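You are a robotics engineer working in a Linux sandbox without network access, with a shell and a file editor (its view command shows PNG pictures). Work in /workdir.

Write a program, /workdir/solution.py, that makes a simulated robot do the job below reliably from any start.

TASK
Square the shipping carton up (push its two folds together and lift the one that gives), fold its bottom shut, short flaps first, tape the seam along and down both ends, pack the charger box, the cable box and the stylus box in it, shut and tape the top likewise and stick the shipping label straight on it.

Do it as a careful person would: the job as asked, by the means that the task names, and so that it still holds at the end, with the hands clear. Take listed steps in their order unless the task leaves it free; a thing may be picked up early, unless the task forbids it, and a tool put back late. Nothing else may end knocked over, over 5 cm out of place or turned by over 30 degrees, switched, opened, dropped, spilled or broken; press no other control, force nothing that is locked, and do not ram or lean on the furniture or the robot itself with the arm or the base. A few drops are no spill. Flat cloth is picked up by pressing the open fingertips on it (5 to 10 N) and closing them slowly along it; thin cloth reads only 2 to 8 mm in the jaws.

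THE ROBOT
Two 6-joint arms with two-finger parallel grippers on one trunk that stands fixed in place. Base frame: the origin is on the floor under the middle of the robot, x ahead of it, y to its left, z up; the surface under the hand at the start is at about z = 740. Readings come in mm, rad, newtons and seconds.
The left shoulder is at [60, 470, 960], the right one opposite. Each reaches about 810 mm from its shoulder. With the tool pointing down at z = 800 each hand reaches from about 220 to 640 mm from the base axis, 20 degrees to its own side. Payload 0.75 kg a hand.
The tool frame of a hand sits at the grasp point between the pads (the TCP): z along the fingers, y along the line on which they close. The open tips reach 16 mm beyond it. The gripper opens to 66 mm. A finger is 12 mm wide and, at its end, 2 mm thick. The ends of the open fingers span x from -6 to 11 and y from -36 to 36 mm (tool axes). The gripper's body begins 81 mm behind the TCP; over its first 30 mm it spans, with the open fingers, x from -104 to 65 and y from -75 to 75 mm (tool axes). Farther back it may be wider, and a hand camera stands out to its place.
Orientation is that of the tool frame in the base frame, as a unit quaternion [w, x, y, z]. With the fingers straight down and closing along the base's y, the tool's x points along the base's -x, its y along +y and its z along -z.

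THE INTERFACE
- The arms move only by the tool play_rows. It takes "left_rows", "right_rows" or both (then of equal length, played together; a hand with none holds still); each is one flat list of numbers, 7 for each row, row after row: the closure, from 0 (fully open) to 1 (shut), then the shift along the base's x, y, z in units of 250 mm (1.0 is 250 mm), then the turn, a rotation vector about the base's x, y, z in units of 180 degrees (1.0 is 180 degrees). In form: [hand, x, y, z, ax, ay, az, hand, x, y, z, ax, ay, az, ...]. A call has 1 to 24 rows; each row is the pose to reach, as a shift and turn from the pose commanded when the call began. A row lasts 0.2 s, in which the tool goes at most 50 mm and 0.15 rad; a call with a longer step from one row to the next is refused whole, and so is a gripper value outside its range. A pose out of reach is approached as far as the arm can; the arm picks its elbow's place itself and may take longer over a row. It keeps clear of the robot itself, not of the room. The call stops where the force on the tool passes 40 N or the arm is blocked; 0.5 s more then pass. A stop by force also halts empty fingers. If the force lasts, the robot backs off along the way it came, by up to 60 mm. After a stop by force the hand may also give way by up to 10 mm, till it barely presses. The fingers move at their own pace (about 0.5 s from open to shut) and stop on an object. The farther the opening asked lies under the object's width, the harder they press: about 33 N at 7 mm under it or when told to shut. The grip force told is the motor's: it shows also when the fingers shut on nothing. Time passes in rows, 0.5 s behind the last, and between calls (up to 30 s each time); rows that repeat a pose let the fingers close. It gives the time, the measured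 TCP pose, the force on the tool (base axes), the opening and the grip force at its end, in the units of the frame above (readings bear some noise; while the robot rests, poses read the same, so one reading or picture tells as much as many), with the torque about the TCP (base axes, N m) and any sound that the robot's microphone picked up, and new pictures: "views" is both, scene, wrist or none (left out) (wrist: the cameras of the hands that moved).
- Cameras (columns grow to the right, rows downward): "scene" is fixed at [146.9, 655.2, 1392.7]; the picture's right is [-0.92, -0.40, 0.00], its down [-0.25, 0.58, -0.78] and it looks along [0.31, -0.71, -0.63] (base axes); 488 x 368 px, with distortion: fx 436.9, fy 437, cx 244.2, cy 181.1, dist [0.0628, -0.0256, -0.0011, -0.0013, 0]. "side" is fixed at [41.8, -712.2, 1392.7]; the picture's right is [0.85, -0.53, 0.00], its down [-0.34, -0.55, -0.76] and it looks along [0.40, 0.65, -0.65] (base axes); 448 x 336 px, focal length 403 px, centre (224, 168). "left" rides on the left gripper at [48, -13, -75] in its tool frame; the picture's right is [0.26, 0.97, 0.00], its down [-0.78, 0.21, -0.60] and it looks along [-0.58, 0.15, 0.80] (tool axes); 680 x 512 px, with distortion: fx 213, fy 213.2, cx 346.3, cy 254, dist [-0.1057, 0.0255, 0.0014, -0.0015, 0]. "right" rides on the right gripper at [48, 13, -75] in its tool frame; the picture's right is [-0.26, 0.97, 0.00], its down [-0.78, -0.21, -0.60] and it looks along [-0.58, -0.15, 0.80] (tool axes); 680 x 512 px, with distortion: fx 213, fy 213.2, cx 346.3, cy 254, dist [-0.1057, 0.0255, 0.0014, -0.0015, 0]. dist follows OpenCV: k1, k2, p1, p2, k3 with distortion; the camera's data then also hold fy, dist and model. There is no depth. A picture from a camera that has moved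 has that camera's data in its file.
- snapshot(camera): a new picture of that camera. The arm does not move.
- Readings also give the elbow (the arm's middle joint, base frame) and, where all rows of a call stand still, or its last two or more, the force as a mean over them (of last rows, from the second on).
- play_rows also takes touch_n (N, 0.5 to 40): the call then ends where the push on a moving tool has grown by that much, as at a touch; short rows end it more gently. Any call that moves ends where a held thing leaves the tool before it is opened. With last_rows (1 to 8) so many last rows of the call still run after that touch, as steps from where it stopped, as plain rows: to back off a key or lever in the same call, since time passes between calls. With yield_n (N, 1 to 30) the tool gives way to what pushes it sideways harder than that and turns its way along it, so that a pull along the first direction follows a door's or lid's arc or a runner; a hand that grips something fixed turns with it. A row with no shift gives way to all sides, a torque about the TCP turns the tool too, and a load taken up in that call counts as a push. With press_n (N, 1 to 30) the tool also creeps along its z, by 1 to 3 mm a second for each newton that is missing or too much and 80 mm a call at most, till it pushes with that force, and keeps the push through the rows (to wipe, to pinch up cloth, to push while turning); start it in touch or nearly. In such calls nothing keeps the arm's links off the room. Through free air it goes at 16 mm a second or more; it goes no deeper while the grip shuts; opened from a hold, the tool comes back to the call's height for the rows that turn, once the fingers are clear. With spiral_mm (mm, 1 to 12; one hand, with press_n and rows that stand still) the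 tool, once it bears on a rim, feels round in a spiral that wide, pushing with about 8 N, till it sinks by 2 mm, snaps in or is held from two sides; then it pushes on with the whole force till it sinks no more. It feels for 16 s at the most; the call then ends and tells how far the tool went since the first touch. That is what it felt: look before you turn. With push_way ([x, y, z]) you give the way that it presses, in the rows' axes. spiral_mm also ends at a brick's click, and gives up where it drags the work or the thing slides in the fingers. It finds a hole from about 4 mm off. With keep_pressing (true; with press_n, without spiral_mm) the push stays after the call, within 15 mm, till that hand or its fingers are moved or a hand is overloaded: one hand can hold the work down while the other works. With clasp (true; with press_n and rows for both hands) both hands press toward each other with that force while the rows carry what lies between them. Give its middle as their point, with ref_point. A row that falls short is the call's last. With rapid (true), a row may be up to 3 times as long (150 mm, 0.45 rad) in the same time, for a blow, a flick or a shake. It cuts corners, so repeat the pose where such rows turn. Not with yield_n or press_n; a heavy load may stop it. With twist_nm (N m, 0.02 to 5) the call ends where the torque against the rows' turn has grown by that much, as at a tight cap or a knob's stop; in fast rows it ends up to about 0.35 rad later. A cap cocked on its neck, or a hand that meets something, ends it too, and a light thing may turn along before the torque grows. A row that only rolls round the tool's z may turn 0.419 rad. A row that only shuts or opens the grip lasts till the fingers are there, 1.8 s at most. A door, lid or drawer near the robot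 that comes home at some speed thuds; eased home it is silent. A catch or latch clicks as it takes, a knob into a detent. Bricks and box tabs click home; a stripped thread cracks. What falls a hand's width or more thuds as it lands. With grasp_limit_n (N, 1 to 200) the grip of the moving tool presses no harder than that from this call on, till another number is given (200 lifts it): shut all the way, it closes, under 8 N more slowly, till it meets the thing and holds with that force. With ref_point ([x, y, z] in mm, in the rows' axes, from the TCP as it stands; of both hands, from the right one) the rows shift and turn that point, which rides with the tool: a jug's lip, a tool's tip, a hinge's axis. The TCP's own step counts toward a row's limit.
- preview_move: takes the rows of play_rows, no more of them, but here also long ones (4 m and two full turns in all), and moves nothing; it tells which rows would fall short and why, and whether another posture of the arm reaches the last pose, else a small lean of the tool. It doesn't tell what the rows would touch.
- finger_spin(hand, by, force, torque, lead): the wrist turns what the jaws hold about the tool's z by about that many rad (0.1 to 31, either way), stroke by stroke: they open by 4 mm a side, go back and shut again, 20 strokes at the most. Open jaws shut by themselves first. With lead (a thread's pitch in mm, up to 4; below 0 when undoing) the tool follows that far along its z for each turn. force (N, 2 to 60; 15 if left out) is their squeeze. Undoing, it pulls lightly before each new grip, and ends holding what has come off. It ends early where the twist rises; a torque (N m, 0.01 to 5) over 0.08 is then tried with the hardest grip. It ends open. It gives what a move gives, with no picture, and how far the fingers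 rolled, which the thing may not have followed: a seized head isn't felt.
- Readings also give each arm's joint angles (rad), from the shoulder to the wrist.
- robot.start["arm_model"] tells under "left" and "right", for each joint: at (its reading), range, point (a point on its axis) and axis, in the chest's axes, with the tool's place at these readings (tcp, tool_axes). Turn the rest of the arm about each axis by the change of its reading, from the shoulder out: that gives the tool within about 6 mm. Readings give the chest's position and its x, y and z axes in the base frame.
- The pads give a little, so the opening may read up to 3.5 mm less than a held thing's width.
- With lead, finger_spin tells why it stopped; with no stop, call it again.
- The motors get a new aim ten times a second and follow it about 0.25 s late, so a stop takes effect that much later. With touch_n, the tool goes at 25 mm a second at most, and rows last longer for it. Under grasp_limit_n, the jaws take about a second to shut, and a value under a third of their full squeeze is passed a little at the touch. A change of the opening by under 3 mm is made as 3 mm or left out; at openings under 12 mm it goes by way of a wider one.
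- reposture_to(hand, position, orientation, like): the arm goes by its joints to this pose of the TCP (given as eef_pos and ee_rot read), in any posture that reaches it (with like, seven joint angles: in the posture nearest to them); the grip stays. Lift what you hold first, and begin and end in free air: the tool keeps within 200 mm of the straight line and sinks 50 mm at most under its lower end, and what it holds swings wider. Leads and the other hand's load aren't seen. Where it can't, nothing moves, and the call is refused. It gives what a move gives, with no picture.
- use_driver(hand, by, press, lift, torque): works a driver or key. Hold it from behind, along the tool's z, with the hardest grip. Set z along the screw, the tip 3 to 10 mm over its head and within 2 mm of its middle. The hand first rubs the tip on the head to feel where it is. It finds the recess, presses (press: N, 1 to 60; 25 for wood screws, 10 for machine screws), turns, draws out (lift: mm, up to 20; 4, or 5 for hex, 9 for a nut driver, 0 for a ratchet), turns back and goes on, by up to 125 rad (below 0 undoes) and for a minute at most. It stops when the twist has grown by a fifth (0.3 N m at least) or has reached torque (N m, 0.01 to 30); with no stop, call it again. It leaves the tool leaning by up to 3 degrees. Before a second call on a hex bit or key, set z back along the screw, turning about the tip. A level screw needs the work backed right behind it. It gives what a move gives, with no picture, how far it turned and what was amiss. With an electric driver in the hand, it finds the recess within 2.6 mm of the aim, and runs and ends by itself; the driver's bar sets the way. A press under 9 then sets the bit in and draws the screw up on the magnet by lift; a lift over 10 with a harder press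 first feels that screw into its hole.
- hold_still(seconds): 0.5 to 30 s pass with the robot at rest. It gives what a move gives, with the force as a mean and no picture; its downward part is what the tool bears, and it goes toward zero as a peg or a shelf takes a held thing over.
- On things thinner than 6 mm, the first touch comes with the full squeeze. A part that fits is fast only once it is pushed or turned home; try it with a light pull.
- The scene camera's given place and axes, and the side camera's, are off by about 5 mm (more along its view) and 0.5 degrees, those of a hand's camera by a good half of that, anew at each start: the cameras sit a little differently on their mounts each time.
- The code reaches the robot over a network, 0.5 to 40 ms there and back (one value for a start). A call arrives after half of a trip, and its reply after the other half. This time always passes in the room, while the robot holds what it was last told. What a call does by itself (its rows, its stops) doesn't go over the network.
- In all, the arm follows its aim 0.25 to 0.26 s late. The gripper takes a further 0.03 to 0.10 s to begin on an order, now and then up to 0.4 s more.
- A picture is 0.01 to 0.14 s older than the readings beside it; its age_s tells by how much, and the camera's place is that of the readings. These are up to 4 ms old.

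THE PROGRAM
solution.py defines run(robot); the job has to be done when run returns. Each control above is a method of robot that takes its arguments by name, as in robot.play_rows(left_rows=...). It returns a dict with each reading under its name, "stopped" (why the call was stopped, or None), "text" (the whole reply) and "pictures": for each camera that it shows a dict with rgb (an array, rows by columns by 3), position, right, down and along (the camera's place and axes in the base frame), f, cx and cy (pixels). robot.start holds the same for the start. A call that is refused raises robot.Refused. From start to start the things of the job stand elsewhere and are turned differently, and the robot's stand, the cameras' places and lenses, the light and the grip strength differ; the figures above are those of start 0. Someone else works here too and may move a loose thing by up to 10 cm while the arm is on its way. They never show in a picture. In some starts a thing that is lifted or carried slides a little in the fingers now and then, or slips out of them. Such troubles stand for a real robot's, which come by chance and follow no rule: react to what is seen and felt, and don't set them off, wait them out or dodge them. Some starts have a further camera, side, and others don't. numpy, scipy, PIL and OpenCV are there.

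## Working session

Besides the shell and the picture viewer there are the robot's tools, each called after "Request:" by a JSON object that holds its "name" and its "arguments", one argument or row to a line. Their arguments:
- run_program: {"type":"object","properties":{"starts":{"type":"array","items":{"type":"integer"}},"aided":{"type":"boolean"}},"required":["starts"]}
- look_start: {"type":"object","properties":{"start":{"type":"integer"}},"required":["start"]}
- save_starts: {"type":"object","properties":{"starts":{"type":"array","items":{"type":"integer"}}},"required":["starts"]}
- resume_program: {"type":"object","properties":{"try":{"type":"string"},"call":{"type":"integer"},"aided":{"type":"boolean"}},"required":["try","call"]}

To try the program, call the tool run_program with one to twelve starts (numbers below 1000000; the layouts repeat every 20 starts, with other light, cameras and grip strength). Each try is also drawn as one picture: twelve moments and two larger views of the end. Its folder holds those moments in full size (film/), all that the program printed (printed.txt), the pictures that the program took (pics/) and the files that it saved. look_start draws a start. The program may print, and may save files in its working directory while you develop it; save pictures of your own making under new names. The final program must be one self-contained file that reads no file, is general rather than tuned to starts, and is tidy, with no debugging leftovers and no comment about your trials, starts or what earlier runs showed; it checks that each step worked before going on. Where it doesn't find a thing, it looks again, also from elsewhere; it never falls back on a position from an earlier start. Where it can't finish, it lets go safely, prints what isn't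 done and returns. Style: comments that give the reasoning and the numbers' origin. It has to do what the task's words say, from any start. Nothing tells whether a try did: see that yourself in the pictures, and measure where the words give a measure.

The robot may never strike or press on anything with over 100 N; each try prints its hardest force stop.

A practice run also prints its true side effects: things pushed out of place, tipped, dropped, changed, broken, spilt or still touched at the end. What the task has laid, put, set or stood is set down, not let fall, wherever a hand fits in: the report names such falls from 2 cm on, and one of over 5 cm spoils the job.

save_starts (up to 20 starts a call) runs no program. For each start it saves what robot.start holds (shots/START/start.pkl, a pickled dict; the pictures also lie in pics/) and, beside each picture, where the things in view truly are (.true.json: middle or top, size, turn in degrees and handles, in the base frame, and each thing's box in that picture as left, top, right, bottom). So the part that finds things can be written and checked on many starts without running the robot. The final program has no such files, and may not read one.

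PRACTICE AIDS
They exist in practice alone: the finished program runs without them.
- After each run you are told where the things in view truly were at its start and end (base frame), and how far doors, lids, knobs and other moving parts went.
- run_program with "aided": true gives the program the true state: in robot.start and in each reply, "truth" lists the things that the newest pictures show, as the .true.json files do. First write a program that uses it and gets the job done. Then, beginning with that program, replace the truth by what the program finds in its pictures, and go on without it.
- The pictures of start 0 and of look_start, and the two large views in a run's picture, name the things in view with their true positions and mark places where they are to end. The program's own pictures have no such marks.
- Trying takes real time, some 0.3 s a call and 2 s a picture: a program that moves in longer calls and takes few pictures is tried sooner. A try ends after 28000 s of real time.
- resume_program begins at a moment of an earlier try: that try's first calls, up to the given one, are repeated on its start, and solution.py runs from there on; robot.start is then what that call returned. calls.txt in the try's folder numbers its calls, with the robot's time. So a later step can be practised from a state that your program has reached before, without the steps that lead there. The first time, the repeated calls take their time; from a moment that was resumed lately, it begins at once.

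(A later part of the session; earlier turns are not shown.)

```bash
cd /workdir && ls && wc -l src/* exp/*.py && cat go
```

```text
cal1.pkl
cal1.py
cal2.py
dev.py
exp
go
lay.py
layouts.pkl
ld.py
mk.sh
mk20
mock.py
mont.py
o
pics
pv
runs
shots
solution.py
src
st14.pkl
start0
tr.py
v
   169 src/10_geom.py
   325 src/20_motion.py
   212 src/30_view.py
   133 src/40_calibrate.py
    63 src/45_carton.py
   170 src/50_see.py
    62 src/55_see_carton.py
   135 src/60_boxes.py
   330 src/70_form.py
   188 src/80_tape.py
    52 src/85_label.py
   112 src/90_run.py
    71 exp/aid.py
    78 exp/base.py
    42 exp/base2.py
    17 exp/e1.py
    15 exp/e10.py
    19 exp/e11.py
    10 exp/e12.py
    13 exp/e13.py
    26 exp/e14.py
    14 exp/e15.py
    31 exp/e16.py
    39 exp/e17.py
    31 exp/e18.py
    17 exp/e19.py
    20 exp/e2.py
    19 exp/e20.py
    24 exp/e21.py
     8 exp/e22.py
    16 exp/e23.py
    14 exp/e24.py
    10 exp/e25.py
    11 exp/e26.py
    16 exp/e27.py
    13 exp/e28.py
    15 exp/e29.py
    26 exp/e3.py
    22 exp/e30.py
    19 exp/e4.py
     9 exp/e5.py
    20 exp/e6.py
     9 exp/e7.py
    16 exp/e8.py
    17 exp/e9.py
    16 exp/go.py
    86 exp/h.py
    26 exp/kin.py
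     9 exp/t_carton.py
    15 exp/t_survey.py
    14 exp/x1.py
    18 exp/x2.py
  2862 total
#!/bin/bash
# go LAST [state.pkl] : build the pipeline (steps < LAST) with the harness; SEE=... picks the perception files
cd /workdir
{ cat src/[1-4]*.py ${SEE:-exp/aid.py} src/[6-9]*.py exp/h.py exp/go.py $MORE; echo "LAST=$1"; python3 -c "
import sys
print('STATE=',repr(open(sys.argv[1],'rb').read()) if len(sys.argv)>1 else None)" $2; } > solution.py
python3 -m py_compile solution.py && rm -rf __pycache__
```

View /workdir/v/a.png

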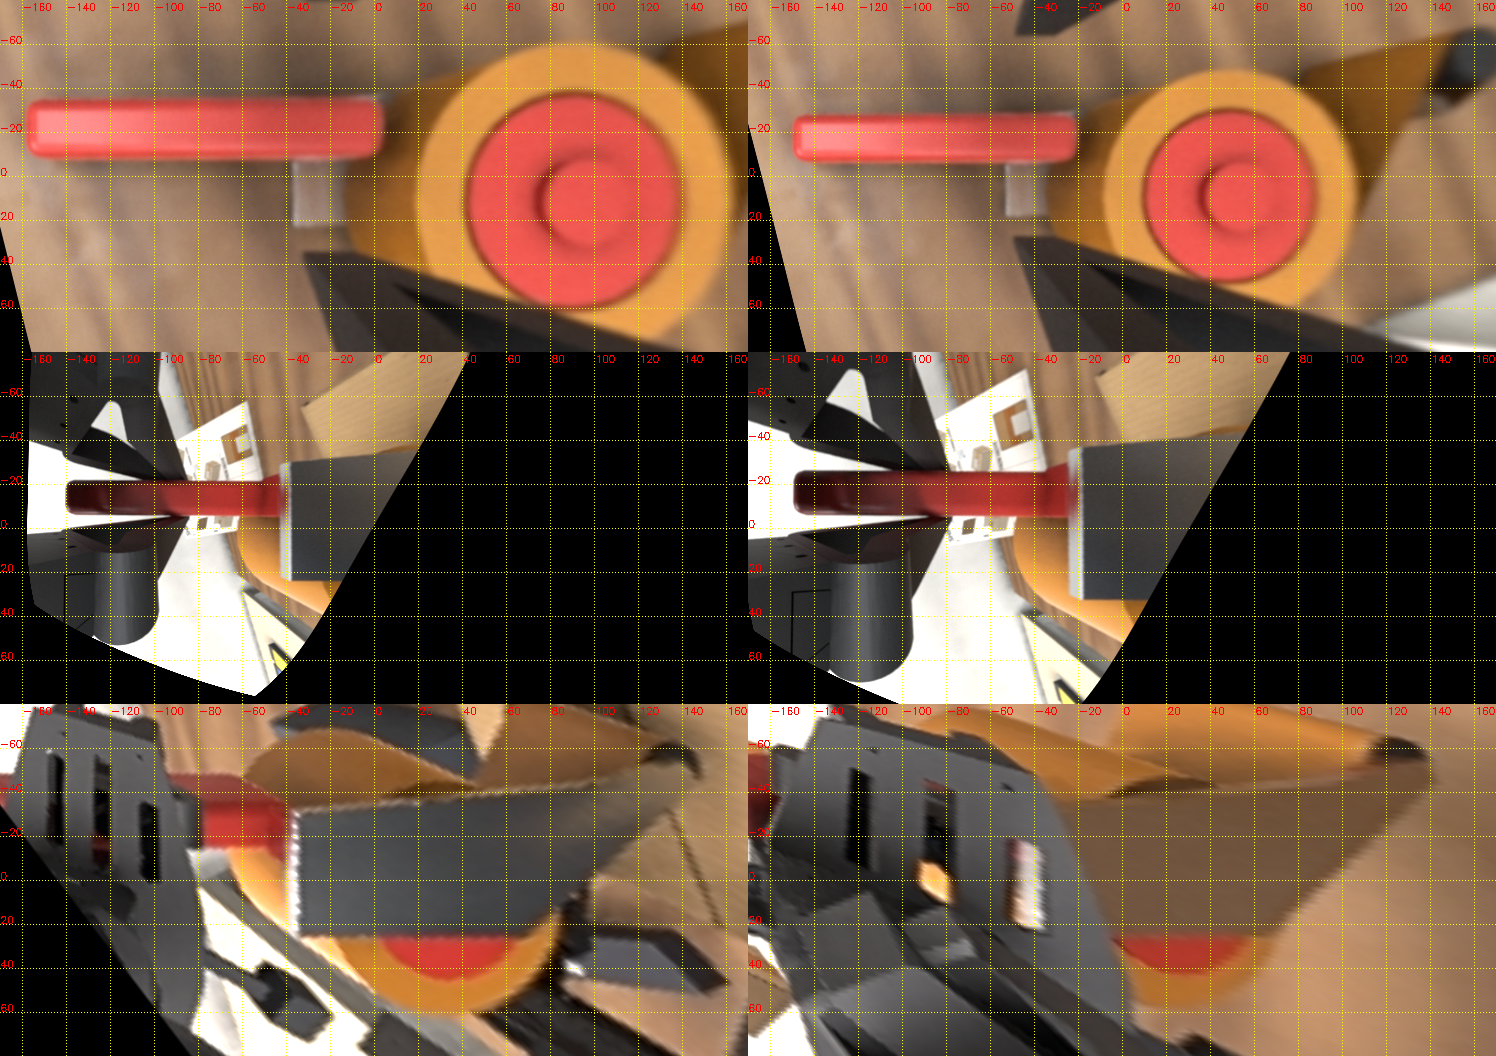

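```bash
cd /workdir && cat src/10_geom.py src/20_motion.py
```

```text
import functools
import itertools

import numpy as np
import cv2
from scipy import ndimage, optimize
from scipy.spatial.transform import Rotation

HANDS = ("left", "right")
TABLE = 740.0                   # height of the table top (task sheet)
EX, EY, EZ = np.eye(3)


class Failed(Exception):
    """A step did not work and cannot be put right."""


# ------------------------------------------------------------------ geometry
# Poses are 4 x 4 matrices in mm; angles in the task's steps are in degrees.

def vec(*a):
    return np.array(a, float)


def unit(v):
    return np.asarray(v, float) / np.linalg.norm(v)


def pose(p=(0, 0, 0), rot=None):
    t = np.eye(4)
    t[:3, 3] = p
    if rot is not None:
        t[:3, :3] = rot
    return t


def shift(x, y, z):
    return pose((x, y, z))


def rot_of(v):
    return cv2.Rodrigues(np.asarray(v, float))[0]


def rotvec(rot):
    return Rotation.from_matrix(rot[:3, :3]).as_rotvec()


def turn(axis, degrees, about=(0, 0, 0)):
    rot = rot_of(unit(axis) * np.radians(degrees))
    return pose(np.asarray(about, float) - rot @ about, rot)


def inv(t):
    return pose(-t[:3, :3].T @ t[:3, 3], t[:3, :3].T)


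def at(t, points):
    return np.asarray(points, float) @ t[:3, :3].T + t[:3, 3]


def moved(t, d):
    return pose(t[:3, 3] + d, t[:3, :3])


def aim(p, z, y):
    """Tool pose at p with the fingers along z, closing as nearly along y as can be."""
    z = unit(z)
    y = unit(y - z * np.dot(y, z))
    return pose(p, np.column_stack([np.cross(y, z), y, z]))


def flat_pose(x, y, yaw, z=TABLE):
    return shift(x, y, z) @ turn(EZ, yaw)


def yaw_of(t):
    return np.degrees(np.arctan2(t[1, 0], t[0, 0]))


def wrap(degrees, period=360.0):
    return (degrees + period / 2) % period - period / 2


def gap(a, b):
    """Distance in mm and angle in rad between two poses."""
    cos = (np.sum(a[:3, :3] * b[:3, :3]) - 1) / 2
    return np.linalg.norm(a[:3, 3] - b[:3, 3]), np.arccos(np.clip(cos, -1, 1))


def blend(a, b, s):
    step = rot_of(s * rotvec(b[:3, :3] @ a[:3, :3].T))
    return pose(a[:3, 3] + s * (b[:3, 3] - a[:3, 3]), step @ a[:3, :3])


def nudged(t, d):
    """The pose shifted by d[:3] and turned about its own origin by the rotation vector d[3:]."""
    return pose(t[:3, 3] + d[:3], rot_of(d[3:6]) @ t[:3, :3])


def offset(a, b):
    """The six numbers that nudge a into b."""
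    return np.r_[b[:3, 3] - a[:3, 3], rotvec(b[:3, :3] @ a[:3, :3].T)]


# ---------------------------------------------------------------- kinematics
# Link lengths and joint ranges as robot.start["arm_model"] gives them; its third joint is fixed.

SIDE = {"left": -1, "right": 1}
UPPER_OUT, UPPER, FOREARM, HAND = 60.0, 300.0, 300.0, 199.7
# Two ranges are cut short: the elbow stays out of the room behind the robot, and bent, since near the
# stretched arm the joints' friction reads as 40 N on the tool.
LIMITS = np.array([[-3.054, 3.054], [-0.9, 1.221], [0.6, 3.106],
                   [-3.054, 3.054], [-1.832, 2.199], [-3.054, 3.054]])
TOOL_AXES = np.array([[0, 0, 1.0], [0, 1, 0], [-1, 0, 0]])


def tipped(p, heading, dip, roll=0, tip=(4, 0, 16)):
    """Tool pose that has its point tip at p; at roll 0 the jaws are level and the camera is underneath."""
    return pose(p) @ turn(EZ, heading) @ turn(EY, dip) @ pose(rot=TOOL_AXES) @ turn(EZ, roll) @ pose(-vec(*tip))


def shoulder(hand):
    return vec(60, -470 * SIDE[hand], 960)


def spin(axis, a):
    c, s = np.cos(a), np.sin(a)
    return np.array([[[1, 0, 0], [0, c, -s], [0, s, c]], [[c, 0, s], [0, 1, 0], [-s, 0, c]],
                     [[c, -s, 0], [s, c, 0], [0, 0, 1]]][axis])


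def chain(hand, q):
    """Tool pose, the six joint axes and a point on each."""
    s, top = SIDE[hand], shoulder(hand)
    waist = spin(2, s * q[0])
    elbow = top + waist @ spin(1, q[1]) @ (UPPER_OUT, 0, UPPER)
    fore = waist @ spin(1, q[1] + q[2] - np.pi / 2)
    wrist = elbow + FOREARM * fore[:, 0]
    rolled = fore @ spin(0, s * q[3])
    last = rolled @ spin(1, q[4]) @ spin(0, s * q[5])
    axes = np.array([s * EZ, waist[:, 1], waist[:, 1], s * fore[:, 0], rolled[:, 1], s * last[:, 0]])
    points = np.array([top, top, elbow, wrist, wrist, wrist])
    return pose(wrist + HAND * last[:, 0], last @ TOOL_AXES), axes, points


def forward(hand, q):
    return chain(hand, q)[0]


def jacobian(hand, q):
    tool, axes, points = chain(hand, q)
    return np.vstack([np.cross(axes, tool[:3, 3] - points).T, axes.T])


def inverse(hand, tool, flip=False):
    """Joint angles with the elbow up; beyond reach the elbow's angle comes out under its limit."""
    s = SIDE[hand]
    w = tool[:3, 3] - HAND * tool[:3, 2] - shoulder(hand)
    heading, out = np.arctan2(w[1], w[0]), np.hypot(w[0], w[1])
    upper, crook = np.hypot(UPPER_OUT, UPPER), np.arctan2(UPPER_OUT, UPPER)
    cos = (w @ w - upper ** 2 - FOREARM ** 2) / (2 * upper * FOREARM)
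    bend = np.arccos(np.clip(cos, -1, 1))
    lift = np.arctan2(out, w[2]) - crook - np.arctan2(FOREARM * np.sin(bend), upper + FOREARM * np.cos(bend))
    elbow = bend + crook if cos <= 1 else 1 - cos
    m = (spin(2, heading) @ spin(1, lift + bend + crook - np.pi / 2)).T @ tool[:3, :3] @ TOOL_AXES.T
    f = -1 if flip else 1
    return vec(s * heading, lift, elbow, s * np.arctan2(f * m[1, 0], -f * m[2, 0]),
               f * np.arccos(np.clip(m[0, 0], -1, 1)), s * np.arctan2(f * m[0, 1], f * m[0, 2]))


# ----------------------------------------------------------------------- arms
# The readings come from the motors. What truly holds differs from them by a fixed offset in each
# joint and a shift of the arm's foot, and the hand's camera sits a little off its place. All poses
# in the task's steps are true ones; Arm converts.

ROW_UNITS = vec(250, 250, 250, np.pi, np.pi, np.pi)
STICTION = vec(3, 10, 7.5, 4, 4, 3) / 1000       # rad that each joint trails its command, measured
SAG = vec(0, 67, 15, 85, 85, 0) / 1e6            # rad for each mm of lever, measured


class Arm:
    def __init__(self, hand):
        self.hand = hand
        self.error = np.zeros(15)     # joint offsets (6), shift of the foot (3), camera mount (6)
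        self.friction = STICTION
        self.opening = 66.0
        self.load = np.zeros((0, 4))  # balls round what the hand holds, in the tool frame

    def read(self, reply):
        w, x, y, z = reply[self.hand + "_ee_rot"]
        self.reading = pose(reply[self.hand + "_eef_pos"], Rotation.from_quat([x, y, z, w]).as_matrix())
        self.joints = np.array(reply[self.hand + "_joint angles"])[[0, 1, 3, 4, 5, 6]]
        self.force = np.array(reply[self.hand + "_force"])
        self.width = reply[self.hand + "_opening"]

    def forget(self):
        """At the start and after a stop the rows count from the command that holds the arm where it is."""
        self.q, self.way = self.joints, np.zeros(6)
        self.sent = self.command(self.q)

    def true(self, q, error=None):
        error = self.error if error is None else error
        return moved(forward(self.hand, q + error[:6]), error[6:9])

    @property
    def tool(self):
        """Where the tool truly is."""
        return self.true(self.joints) @ inv(forward(self.hand, self.joints)) @ self.reading

    @property
    def goal(self):
        """Where the tool was last told to be."""
        return self.true(self.q)

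    def solve(self, tool, flip):
        return inverse(self.hand, moved(tool, -self.error[6:9]), flip) - self.error[:6]

    def trace(self, poses, q):
        """Joint angles along the poses, going on from q; angles run on past their limits."""
        path = []
        for tool in poses:
            both = [self.solve(tool, flip) for flip in (False, True)]
            both = [q + wrap(b - q, 2 * np.pi) for b in both]
            q = min(both, key=lambda b: np.abs(b - q).sum())
            path.append(q)

    def command(self, q, blocked=False, trim=0):
        """The pose to ask for so that the joints, which trail and sag, come to q; blocked ones do not turn."""
        if not blocked:
            self.way = np.clip(self.way + (q - self.q) / 0.002, -1, 1)
        self.q = q
        # Sag and the shoulder's friction grow with the lever (mm) of the weight beyond each joint.
        tool, axes, points = chain(self.hand, q)
        middles = np.tile((points[3] + tool[:3, 3]) / 2, (6, 1))
        middles[1] = 0.35 * points[2] + 0.4 * points[3] + 0.25 * tool[:3, 3]
        lever = (np.cross(middles - points, -EZ) * axes).sum(1)
        self.friction = STICTION + vec(0, 23e-6, 0, 0, 0, 0) * np.abs(lever)
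        return forward(self.hand, q + self.way * self.friction - SAG * lever + trim)

    def balls(self, q, opening=None):
        """Balls (x, y, z, radius) that cover the arm, its hand and its load."""
        half = (self.opening if opening is None else opening) / 2
        tool, _, points = chain(self.hand, q + self.error[:6])
        fingers = [(x, s * (half + y), z, r) for s in (-1, 1) for x, y, z, r in FINGER]
        local = np.vstack([fingers, BODY, (48, 13 * SIDE[self.hand], -80, 21), self.load])
        links = [points[3] + s * (points[2] - points[3]) for s in np.linspace(0, 1, 7)] + [(points[1] + points[2]) / 2]
        centres = np.vstack([at(tool, local[:, :3]), links]) + self.error[6:9]
        return np.c_[centres, np.r_[local[:, 3], 40, 40, 42, 42, 42, 45, 55, 55]]


# The gripper as balls in the tool frame, from the task sheet and from the hands' views of each other.
FINGER = [(2, 1, 12, 4), (3, 3, 0, 7), (5, 7, -18, 12), (8, 12, -42, 20), (6, 14, -68, 22)]
BODY = [(-5, y, -100, 26) for y in (-56, -28, 0, 28, 56)] + [
    (-55, 0, -108, 28), (-82, 0, -108, 27), (0, 0, -135, 40), (0, 0, -170, 40)]


def block(frame, size, centre=(0, 0, 0)):
    """An obstacle: the inverse of its pose and half its size."""
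    return inv(frame @ pose(centre)), np.asarray(size, float) / 2


def clearance(balls, blocks, others=None):
    """The least gap between the balls and the blocks or the other balls."""
    frames, halves = np.array([b[0] for b in blocks]), np.array([b[1] for b in blocks])
    out = np.abs(balls[:, :3] @ frames[:, :3, :3].transpose(0, 2, 1) + frames[:, None, :3, 3]) - halves[:, None]
    gaps = np.linalg.norm(np.maximum(out, 0), axis=2) + np.minimum(out.max(2), 0) - balls[:, 3]
    if others is None:
        return gaps.min()
    apart = np.linalg.norm(balls[:, None, :3] - others[:, :3], axis=2) - balls[:, 3:] - others[:, 3]
    return min(gaps.min(), apart.min())


def slack(path):
    """How far the joints stay from their limits, in rad."""
    return min((path - LIMITS[:, 0]).min(), (LIMITS[:, 1] - path).min())


def densify(waypoints, mm, rad):
    """Straight lines through the waypoints ({hand: poses}) in steps that all hands take together."""
    lists = list(waypoints.values())
    out = [[] for _ in lists]
    for i in range(1, len(lists[0])):
        steps = int(max(max(np.divide(gap(w[i - 1], w[i]), (mm, rad))) for w in lists)) + 1
        for rows, w in zip(out, lists):
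            rows += [blend(w[i - 1], w[i], (k + 1) / steps) for k in range(steps)]
    return dict(zip(waypoints, out))


def between(a, b, rad):
    steps = int(np.abs((b - a) * (2, 2, 1.5, 1, 1, 0.7)).max() / rad) + 1
    return [a + (b - a) * (k + 1) / steps for k in range(steps)]


def find_way(start, goal, free):
    """Joint waypoints from start to goal by two random trees that grow together (RRT-Connect)."""
    def open_line(a, b):
        return all(free(q) for q in between(a, b, 0.05))

    if open_line(start, goal):
        return [start, goal]
    random = np.random.default_rng(0)
    trees = [[[start]], [[goal]]]
    for round_ in range(1500):
        spread = vec(0.4, 0.5, 0.5, 0.6, 0.6, 0.6) * (0.5 + round_ / 150)
        target = start + (goal - start) * random.uniform(-0.1, 1.1) + random.normal(size=6) * spread
        target = np.clip(target, LIMITS[:, 0] + 0.1, LIMITS[:, 1] - 0.1)
        ends = []
        for tree in trees[::1 if round_ % 2 else -1]:
            branch = min(tree, key=lambda b: np.abs(b[-1] - target).sum())
            reached = list(itertools.takewhile(free, between(branch[-1], target, 0.05)))
            if not reached:
                break
            tree.append(branch + [reached[-1]])
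            ends.append(reached[-1])
            target = reached[-1]
        if len(ends) == 2 and np.allclose(*ends):
            way = trees[0][-1] + trees[1][-1][-2::-1]
            way = [start] + [q for a, b in zip(way, way[1:]) for q in between(a, b, 0.3)]
            short = [0]
            while short[-1] < len(way) - 1:
                short.append(next((k for k in range(len(way) - 1, short[-1] + 1, -1)
                                   if open_line(way[short[-1]], way[k])), short[-1] + 1))
            return [way[k] for k in short]
    raise Failed("no free way for the arm")


class Rig:
    """Both arms, and the things that they have to keep clear of."""

    def __init__(self, robot):
        self.robot = robot
        self.arms = {hand: Arm(hand) for hand in HANDS}
        self.fixed = {name: View(picture).camera for name, picture in robot.start["pictures"].items() if name not in HANDS}
        self.take(robot.start)
        for arm in self.arms.values():
            arm.forget()
        # The robot's platform has its top at z = 833 and its front at x = 175.
        self.things = {"table": [block(shift(400, 0, TABLE - 100), (3000, 3000, 200))],
                       "robot": [block(shift(0, 0, 815), (350, 1240, 40))]
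                       + [block(pose(shoulder(h)), (190, 190, 200), (0, 0, -60)) for h in HANDS]}

    def take(self, reply):
        self.reply = reply
        for arm in self.arms.values():
            arm.read(reply)

    def other(self, hand):
        return self.arms[HANDS[hand == "left"]]

    def blocks(self, ignore=()):
        return [b for name, group in self.things.items() if name not in ignore for b in group]

    def room(self, hand, q, ignore=(), opening=None):
        """The gap between this arm at q and all else."""
        other = self.other(hand)
        return clearance(self.arms[hand].balls(q, opening)[:-2], self.blocks(ignore),
                         None if "arm" in ignore else other.balls(other.q))

    def play(self, paths, rest=0, blocked=False, **options):
        """Run joint paths of equal length. False if the robot stopped on the way."""
        return self.send({hand: [self.arms[hand].command(q, blocked) for q in paths[hand]] for hand in paths}, rest, **options)

    def send(self, commands, rest=0, **options):
        arms = [self.arms[hand] for hand in commands]
        rows = densify({arm.hand: [arm.sent] + commands[arm.hand] for arm in arms}, 48, 0.145)
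        rows = {hand: poses + poses[-1:] * rest for hand, poses in rows.items()}
        for first in range(0, len(rows[arms[0].hand]), 24):
            part = {a.hand + "_rows": [float(x) for t in rows[a.hand][first:first + 24]
                                       for x in (1 - a.opening / 66, *offset(a.sent, t) / ROW_UNITS)] for a in arms}
            self.take(self.robot.play_rows(**part, **options))
            if self.reply["stopped"]:
                for arm in self.arms.values():
                    arm.forget()
                return False
            if "out of reach" in self.reply["text"]:
                # The call has ended at a pose that is not told; a move to where it is makes it known.
                for arm in arms:
                    self.reposture(arm.hand, arm.joints)
                return False
            for arm in arms:
                arm.sent = rows[arm.hand][first:first + 24][-1]
        return True

    def line(self, waypoints, speed=100, rest=0, **options):
        """Straight lines through true poses ({hand: pose or poses}), at about this speed in mm/s."""
        waypoints = {hand: [self.arms[hand].goal] + list(np.reshape(w, (-1, 4, 4))) for hand, w in waypoints.items()}
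        paths = {hand: self.arms[hand].trace(poses, self.arms[hand].q)
                 for hand, poses in densify(waypoints, speed / 5, min(speed / 1200, 0.12)).items()}
        if min(slack(path) for path in paths.values()) < -0.01:
            raise Failed("a move lies out of the arm's reach")
        return self.play(paths, rest, **options)

    def settle(self, *hands, within=1.5, tries=3):
        """Take out what the joints still lack; only for hands that touch nothing."""
        for _ in range(tries):
            commands = {}
            for arm in (a for a in map(self.arms.get, hands) if gap(a.tool, a.goal)[0] > within):
                # Friction swallows small reversals, so a joint that went too far backs off and comes the same way again.
                q, lack = arm.q, arm.q - arm.trace([arm.tool], arm.q)[0]
                again = (np.abs(lack) > 0.001) & (lack * arm.way < np.abs(lack))
                back = arm.command(q - np.where(arm.way < 0, -0.005, 0.005) * again, trim=lack)
                commands[arm.hand] = [back] * 3 + [arm.command(q, trim=lack)]
            if not commands or not self.send(commands):
                return
            # Rows are relative, so counting from the plain command keeps the correction for later moves.
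            for arm in map(self.arms.get, commands):
                arm.sent = arm.command(arm.q)

    def insist(self, *hands):
        """Ask once more for what soft joints under load have not given."""
        arms = [self.arms[hand] for hand in hands]
        self.move({a.hand: moved(a.goal, np.clip(a.goal[:3, 3] - a.tool[:3, 3], -18, 18)) for a in arms}, 60)

    def grip(self, openings, rest=0, **options):
        for hand, opening in openings.items():
            self.arms[hand].opening = opening
        return self.play({hand: [self.arms[hand].q] for hand in openings}, rest, **options)

    def rate(self, hand, poses, ignore=(), opening=None, enough=15):
        """The better wrist posture for a run of poses: (merit, first joint angles, least gap)."""
        arm = self.arms[hand]
        poses = [poses[0]] + densify({hand: poses}, 25, 0.15)[hand]
        best = (-np.inf, None, -np.inf)
        for flip in (False, True):
            path = arm.trace(poses, arm.solve(poses[0], flip))
            spare = slack(path)
            if spare < 0.03 or np.abs(path[:, 4]).min() < 0.12:
                continue
            gap_ = min(self.room(hand, q, ignore, opening) for q in path)
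            # A straight wrist swings round fast, so it costs merit, as do joints near their ends.
            swing = np.abs(np.diff(path[:, 3])).max(initial=0)
            merit = (min(gap_, enough) + 30 * min(spare, 0.25) - 60 * max(swing - 0.25, 0)
                     - 0.5 * np.abs(path[0] - arm.q).sum() - 2 * max(np.abs(path[:, 3]).max() - 1.6, 0))
            best = max(best, (merit, path[0], gap_), key=lambda b: b[0])
        return best

    def best(self, hand, runs, ignore=(), opening=None, enough=15):
        """Of several runs of poses the best one's number, its first joint angles and its least gap."""
        rated = [self.rate(hand, run, ignore, opening, enough) for run in runs]
        k = max(range(len(runs)), key=lambda k: rated[k][0])
        return k, rated[k][1], rated[k][2]

    def approach(self, hand, runs, ignore=(), least=0, opening=None):
        """Go to where the best of the runs begins; gives its number."""
        k, q, gap_ = self.best(hand, runs, ignore, opening)
        print("   approach", hand, k, "of", len(runs), "gap %.0f" % gap_, q)
        if gap_ < least:
            raise Failed("the %s hand has no room" % hand)
        self.travel(hand, q)
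        self.settle(hand)
        return k

    def move(self, waypoints, speed=100, rest=0, **options):
        """A line that nothing should stop."""
        if not self.line(waypoints, speed, rest, **options):
            raise Failed("a move was stopped (%s)" % (self.reply["stopped"] or "out of reach"))

    def travel(self, hand, goal, ignore=(), margin=30):
        """Go to joint angles, or to a pose, round all that is known to stand in the way."""
        arm = self.arms[hand]
        if np.ndim(goal) == 2:
            goal = self.rate(hand, [goal], ignore)[1]
            if goal is None:
                raise Failed("a place lies out of the arm's reach")
        if np.abs(goal - arm.q).max() < 0.01:
            return
        ends = [(arm.true(q), self.room(hand, q, ignore)) for q in (arm.q, goal)]

        def free(q):
            # The margin narrows toward an end that is itself close to something.
            tool = arm.true(q)
            need = min(margin, *(gap_ - 2 + 0.15 * gap(tool, end)[0] for end, gap_ in ends))
            return self.room(hand, q, ignore) >= need

        way = find_way(arm.q, goal, free)
        path = [q for a, b in zip(way, way[1:]) for q in between(a, b, 0.11)]
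        # Poses do not tell the wrist which way to bend on from straight; there it goes by its joints.
        straight = ndimage.binary_dilation([abs(q[4]) < 0.15 for q in path])
        for by_joints, run in itertools.groupby(zip(straight, path), key=lambda s: s[0]):
            run = [q for _, q in run]
            if not (all(self.reposture(hand, q) for q in run[::-6][::-1]) if by_joints else self.play({hand: run})):
                raise Failed("the %s arm did not get through" % hand)

    def reposture(self, hand, q):
        arm, tool = self.arms[hand], forward(hand, q)
        x, y, z, w = Rotation.from_matrix(tool[:3, :3]).as_quat()
        self.take(self.robot.reposture_to(hand=hand, position=tool[:3, 3].tolist(), orientation=[w, x, y, z],
                                          like=np.insert(q, 2, 0).tolist()))
        for stopped in self.arms.values() if self.reply["stopped"] else [arm]:
            stopped.forget()
        arm.sent = arm.reading
        return not self.reply["stopped"]
```

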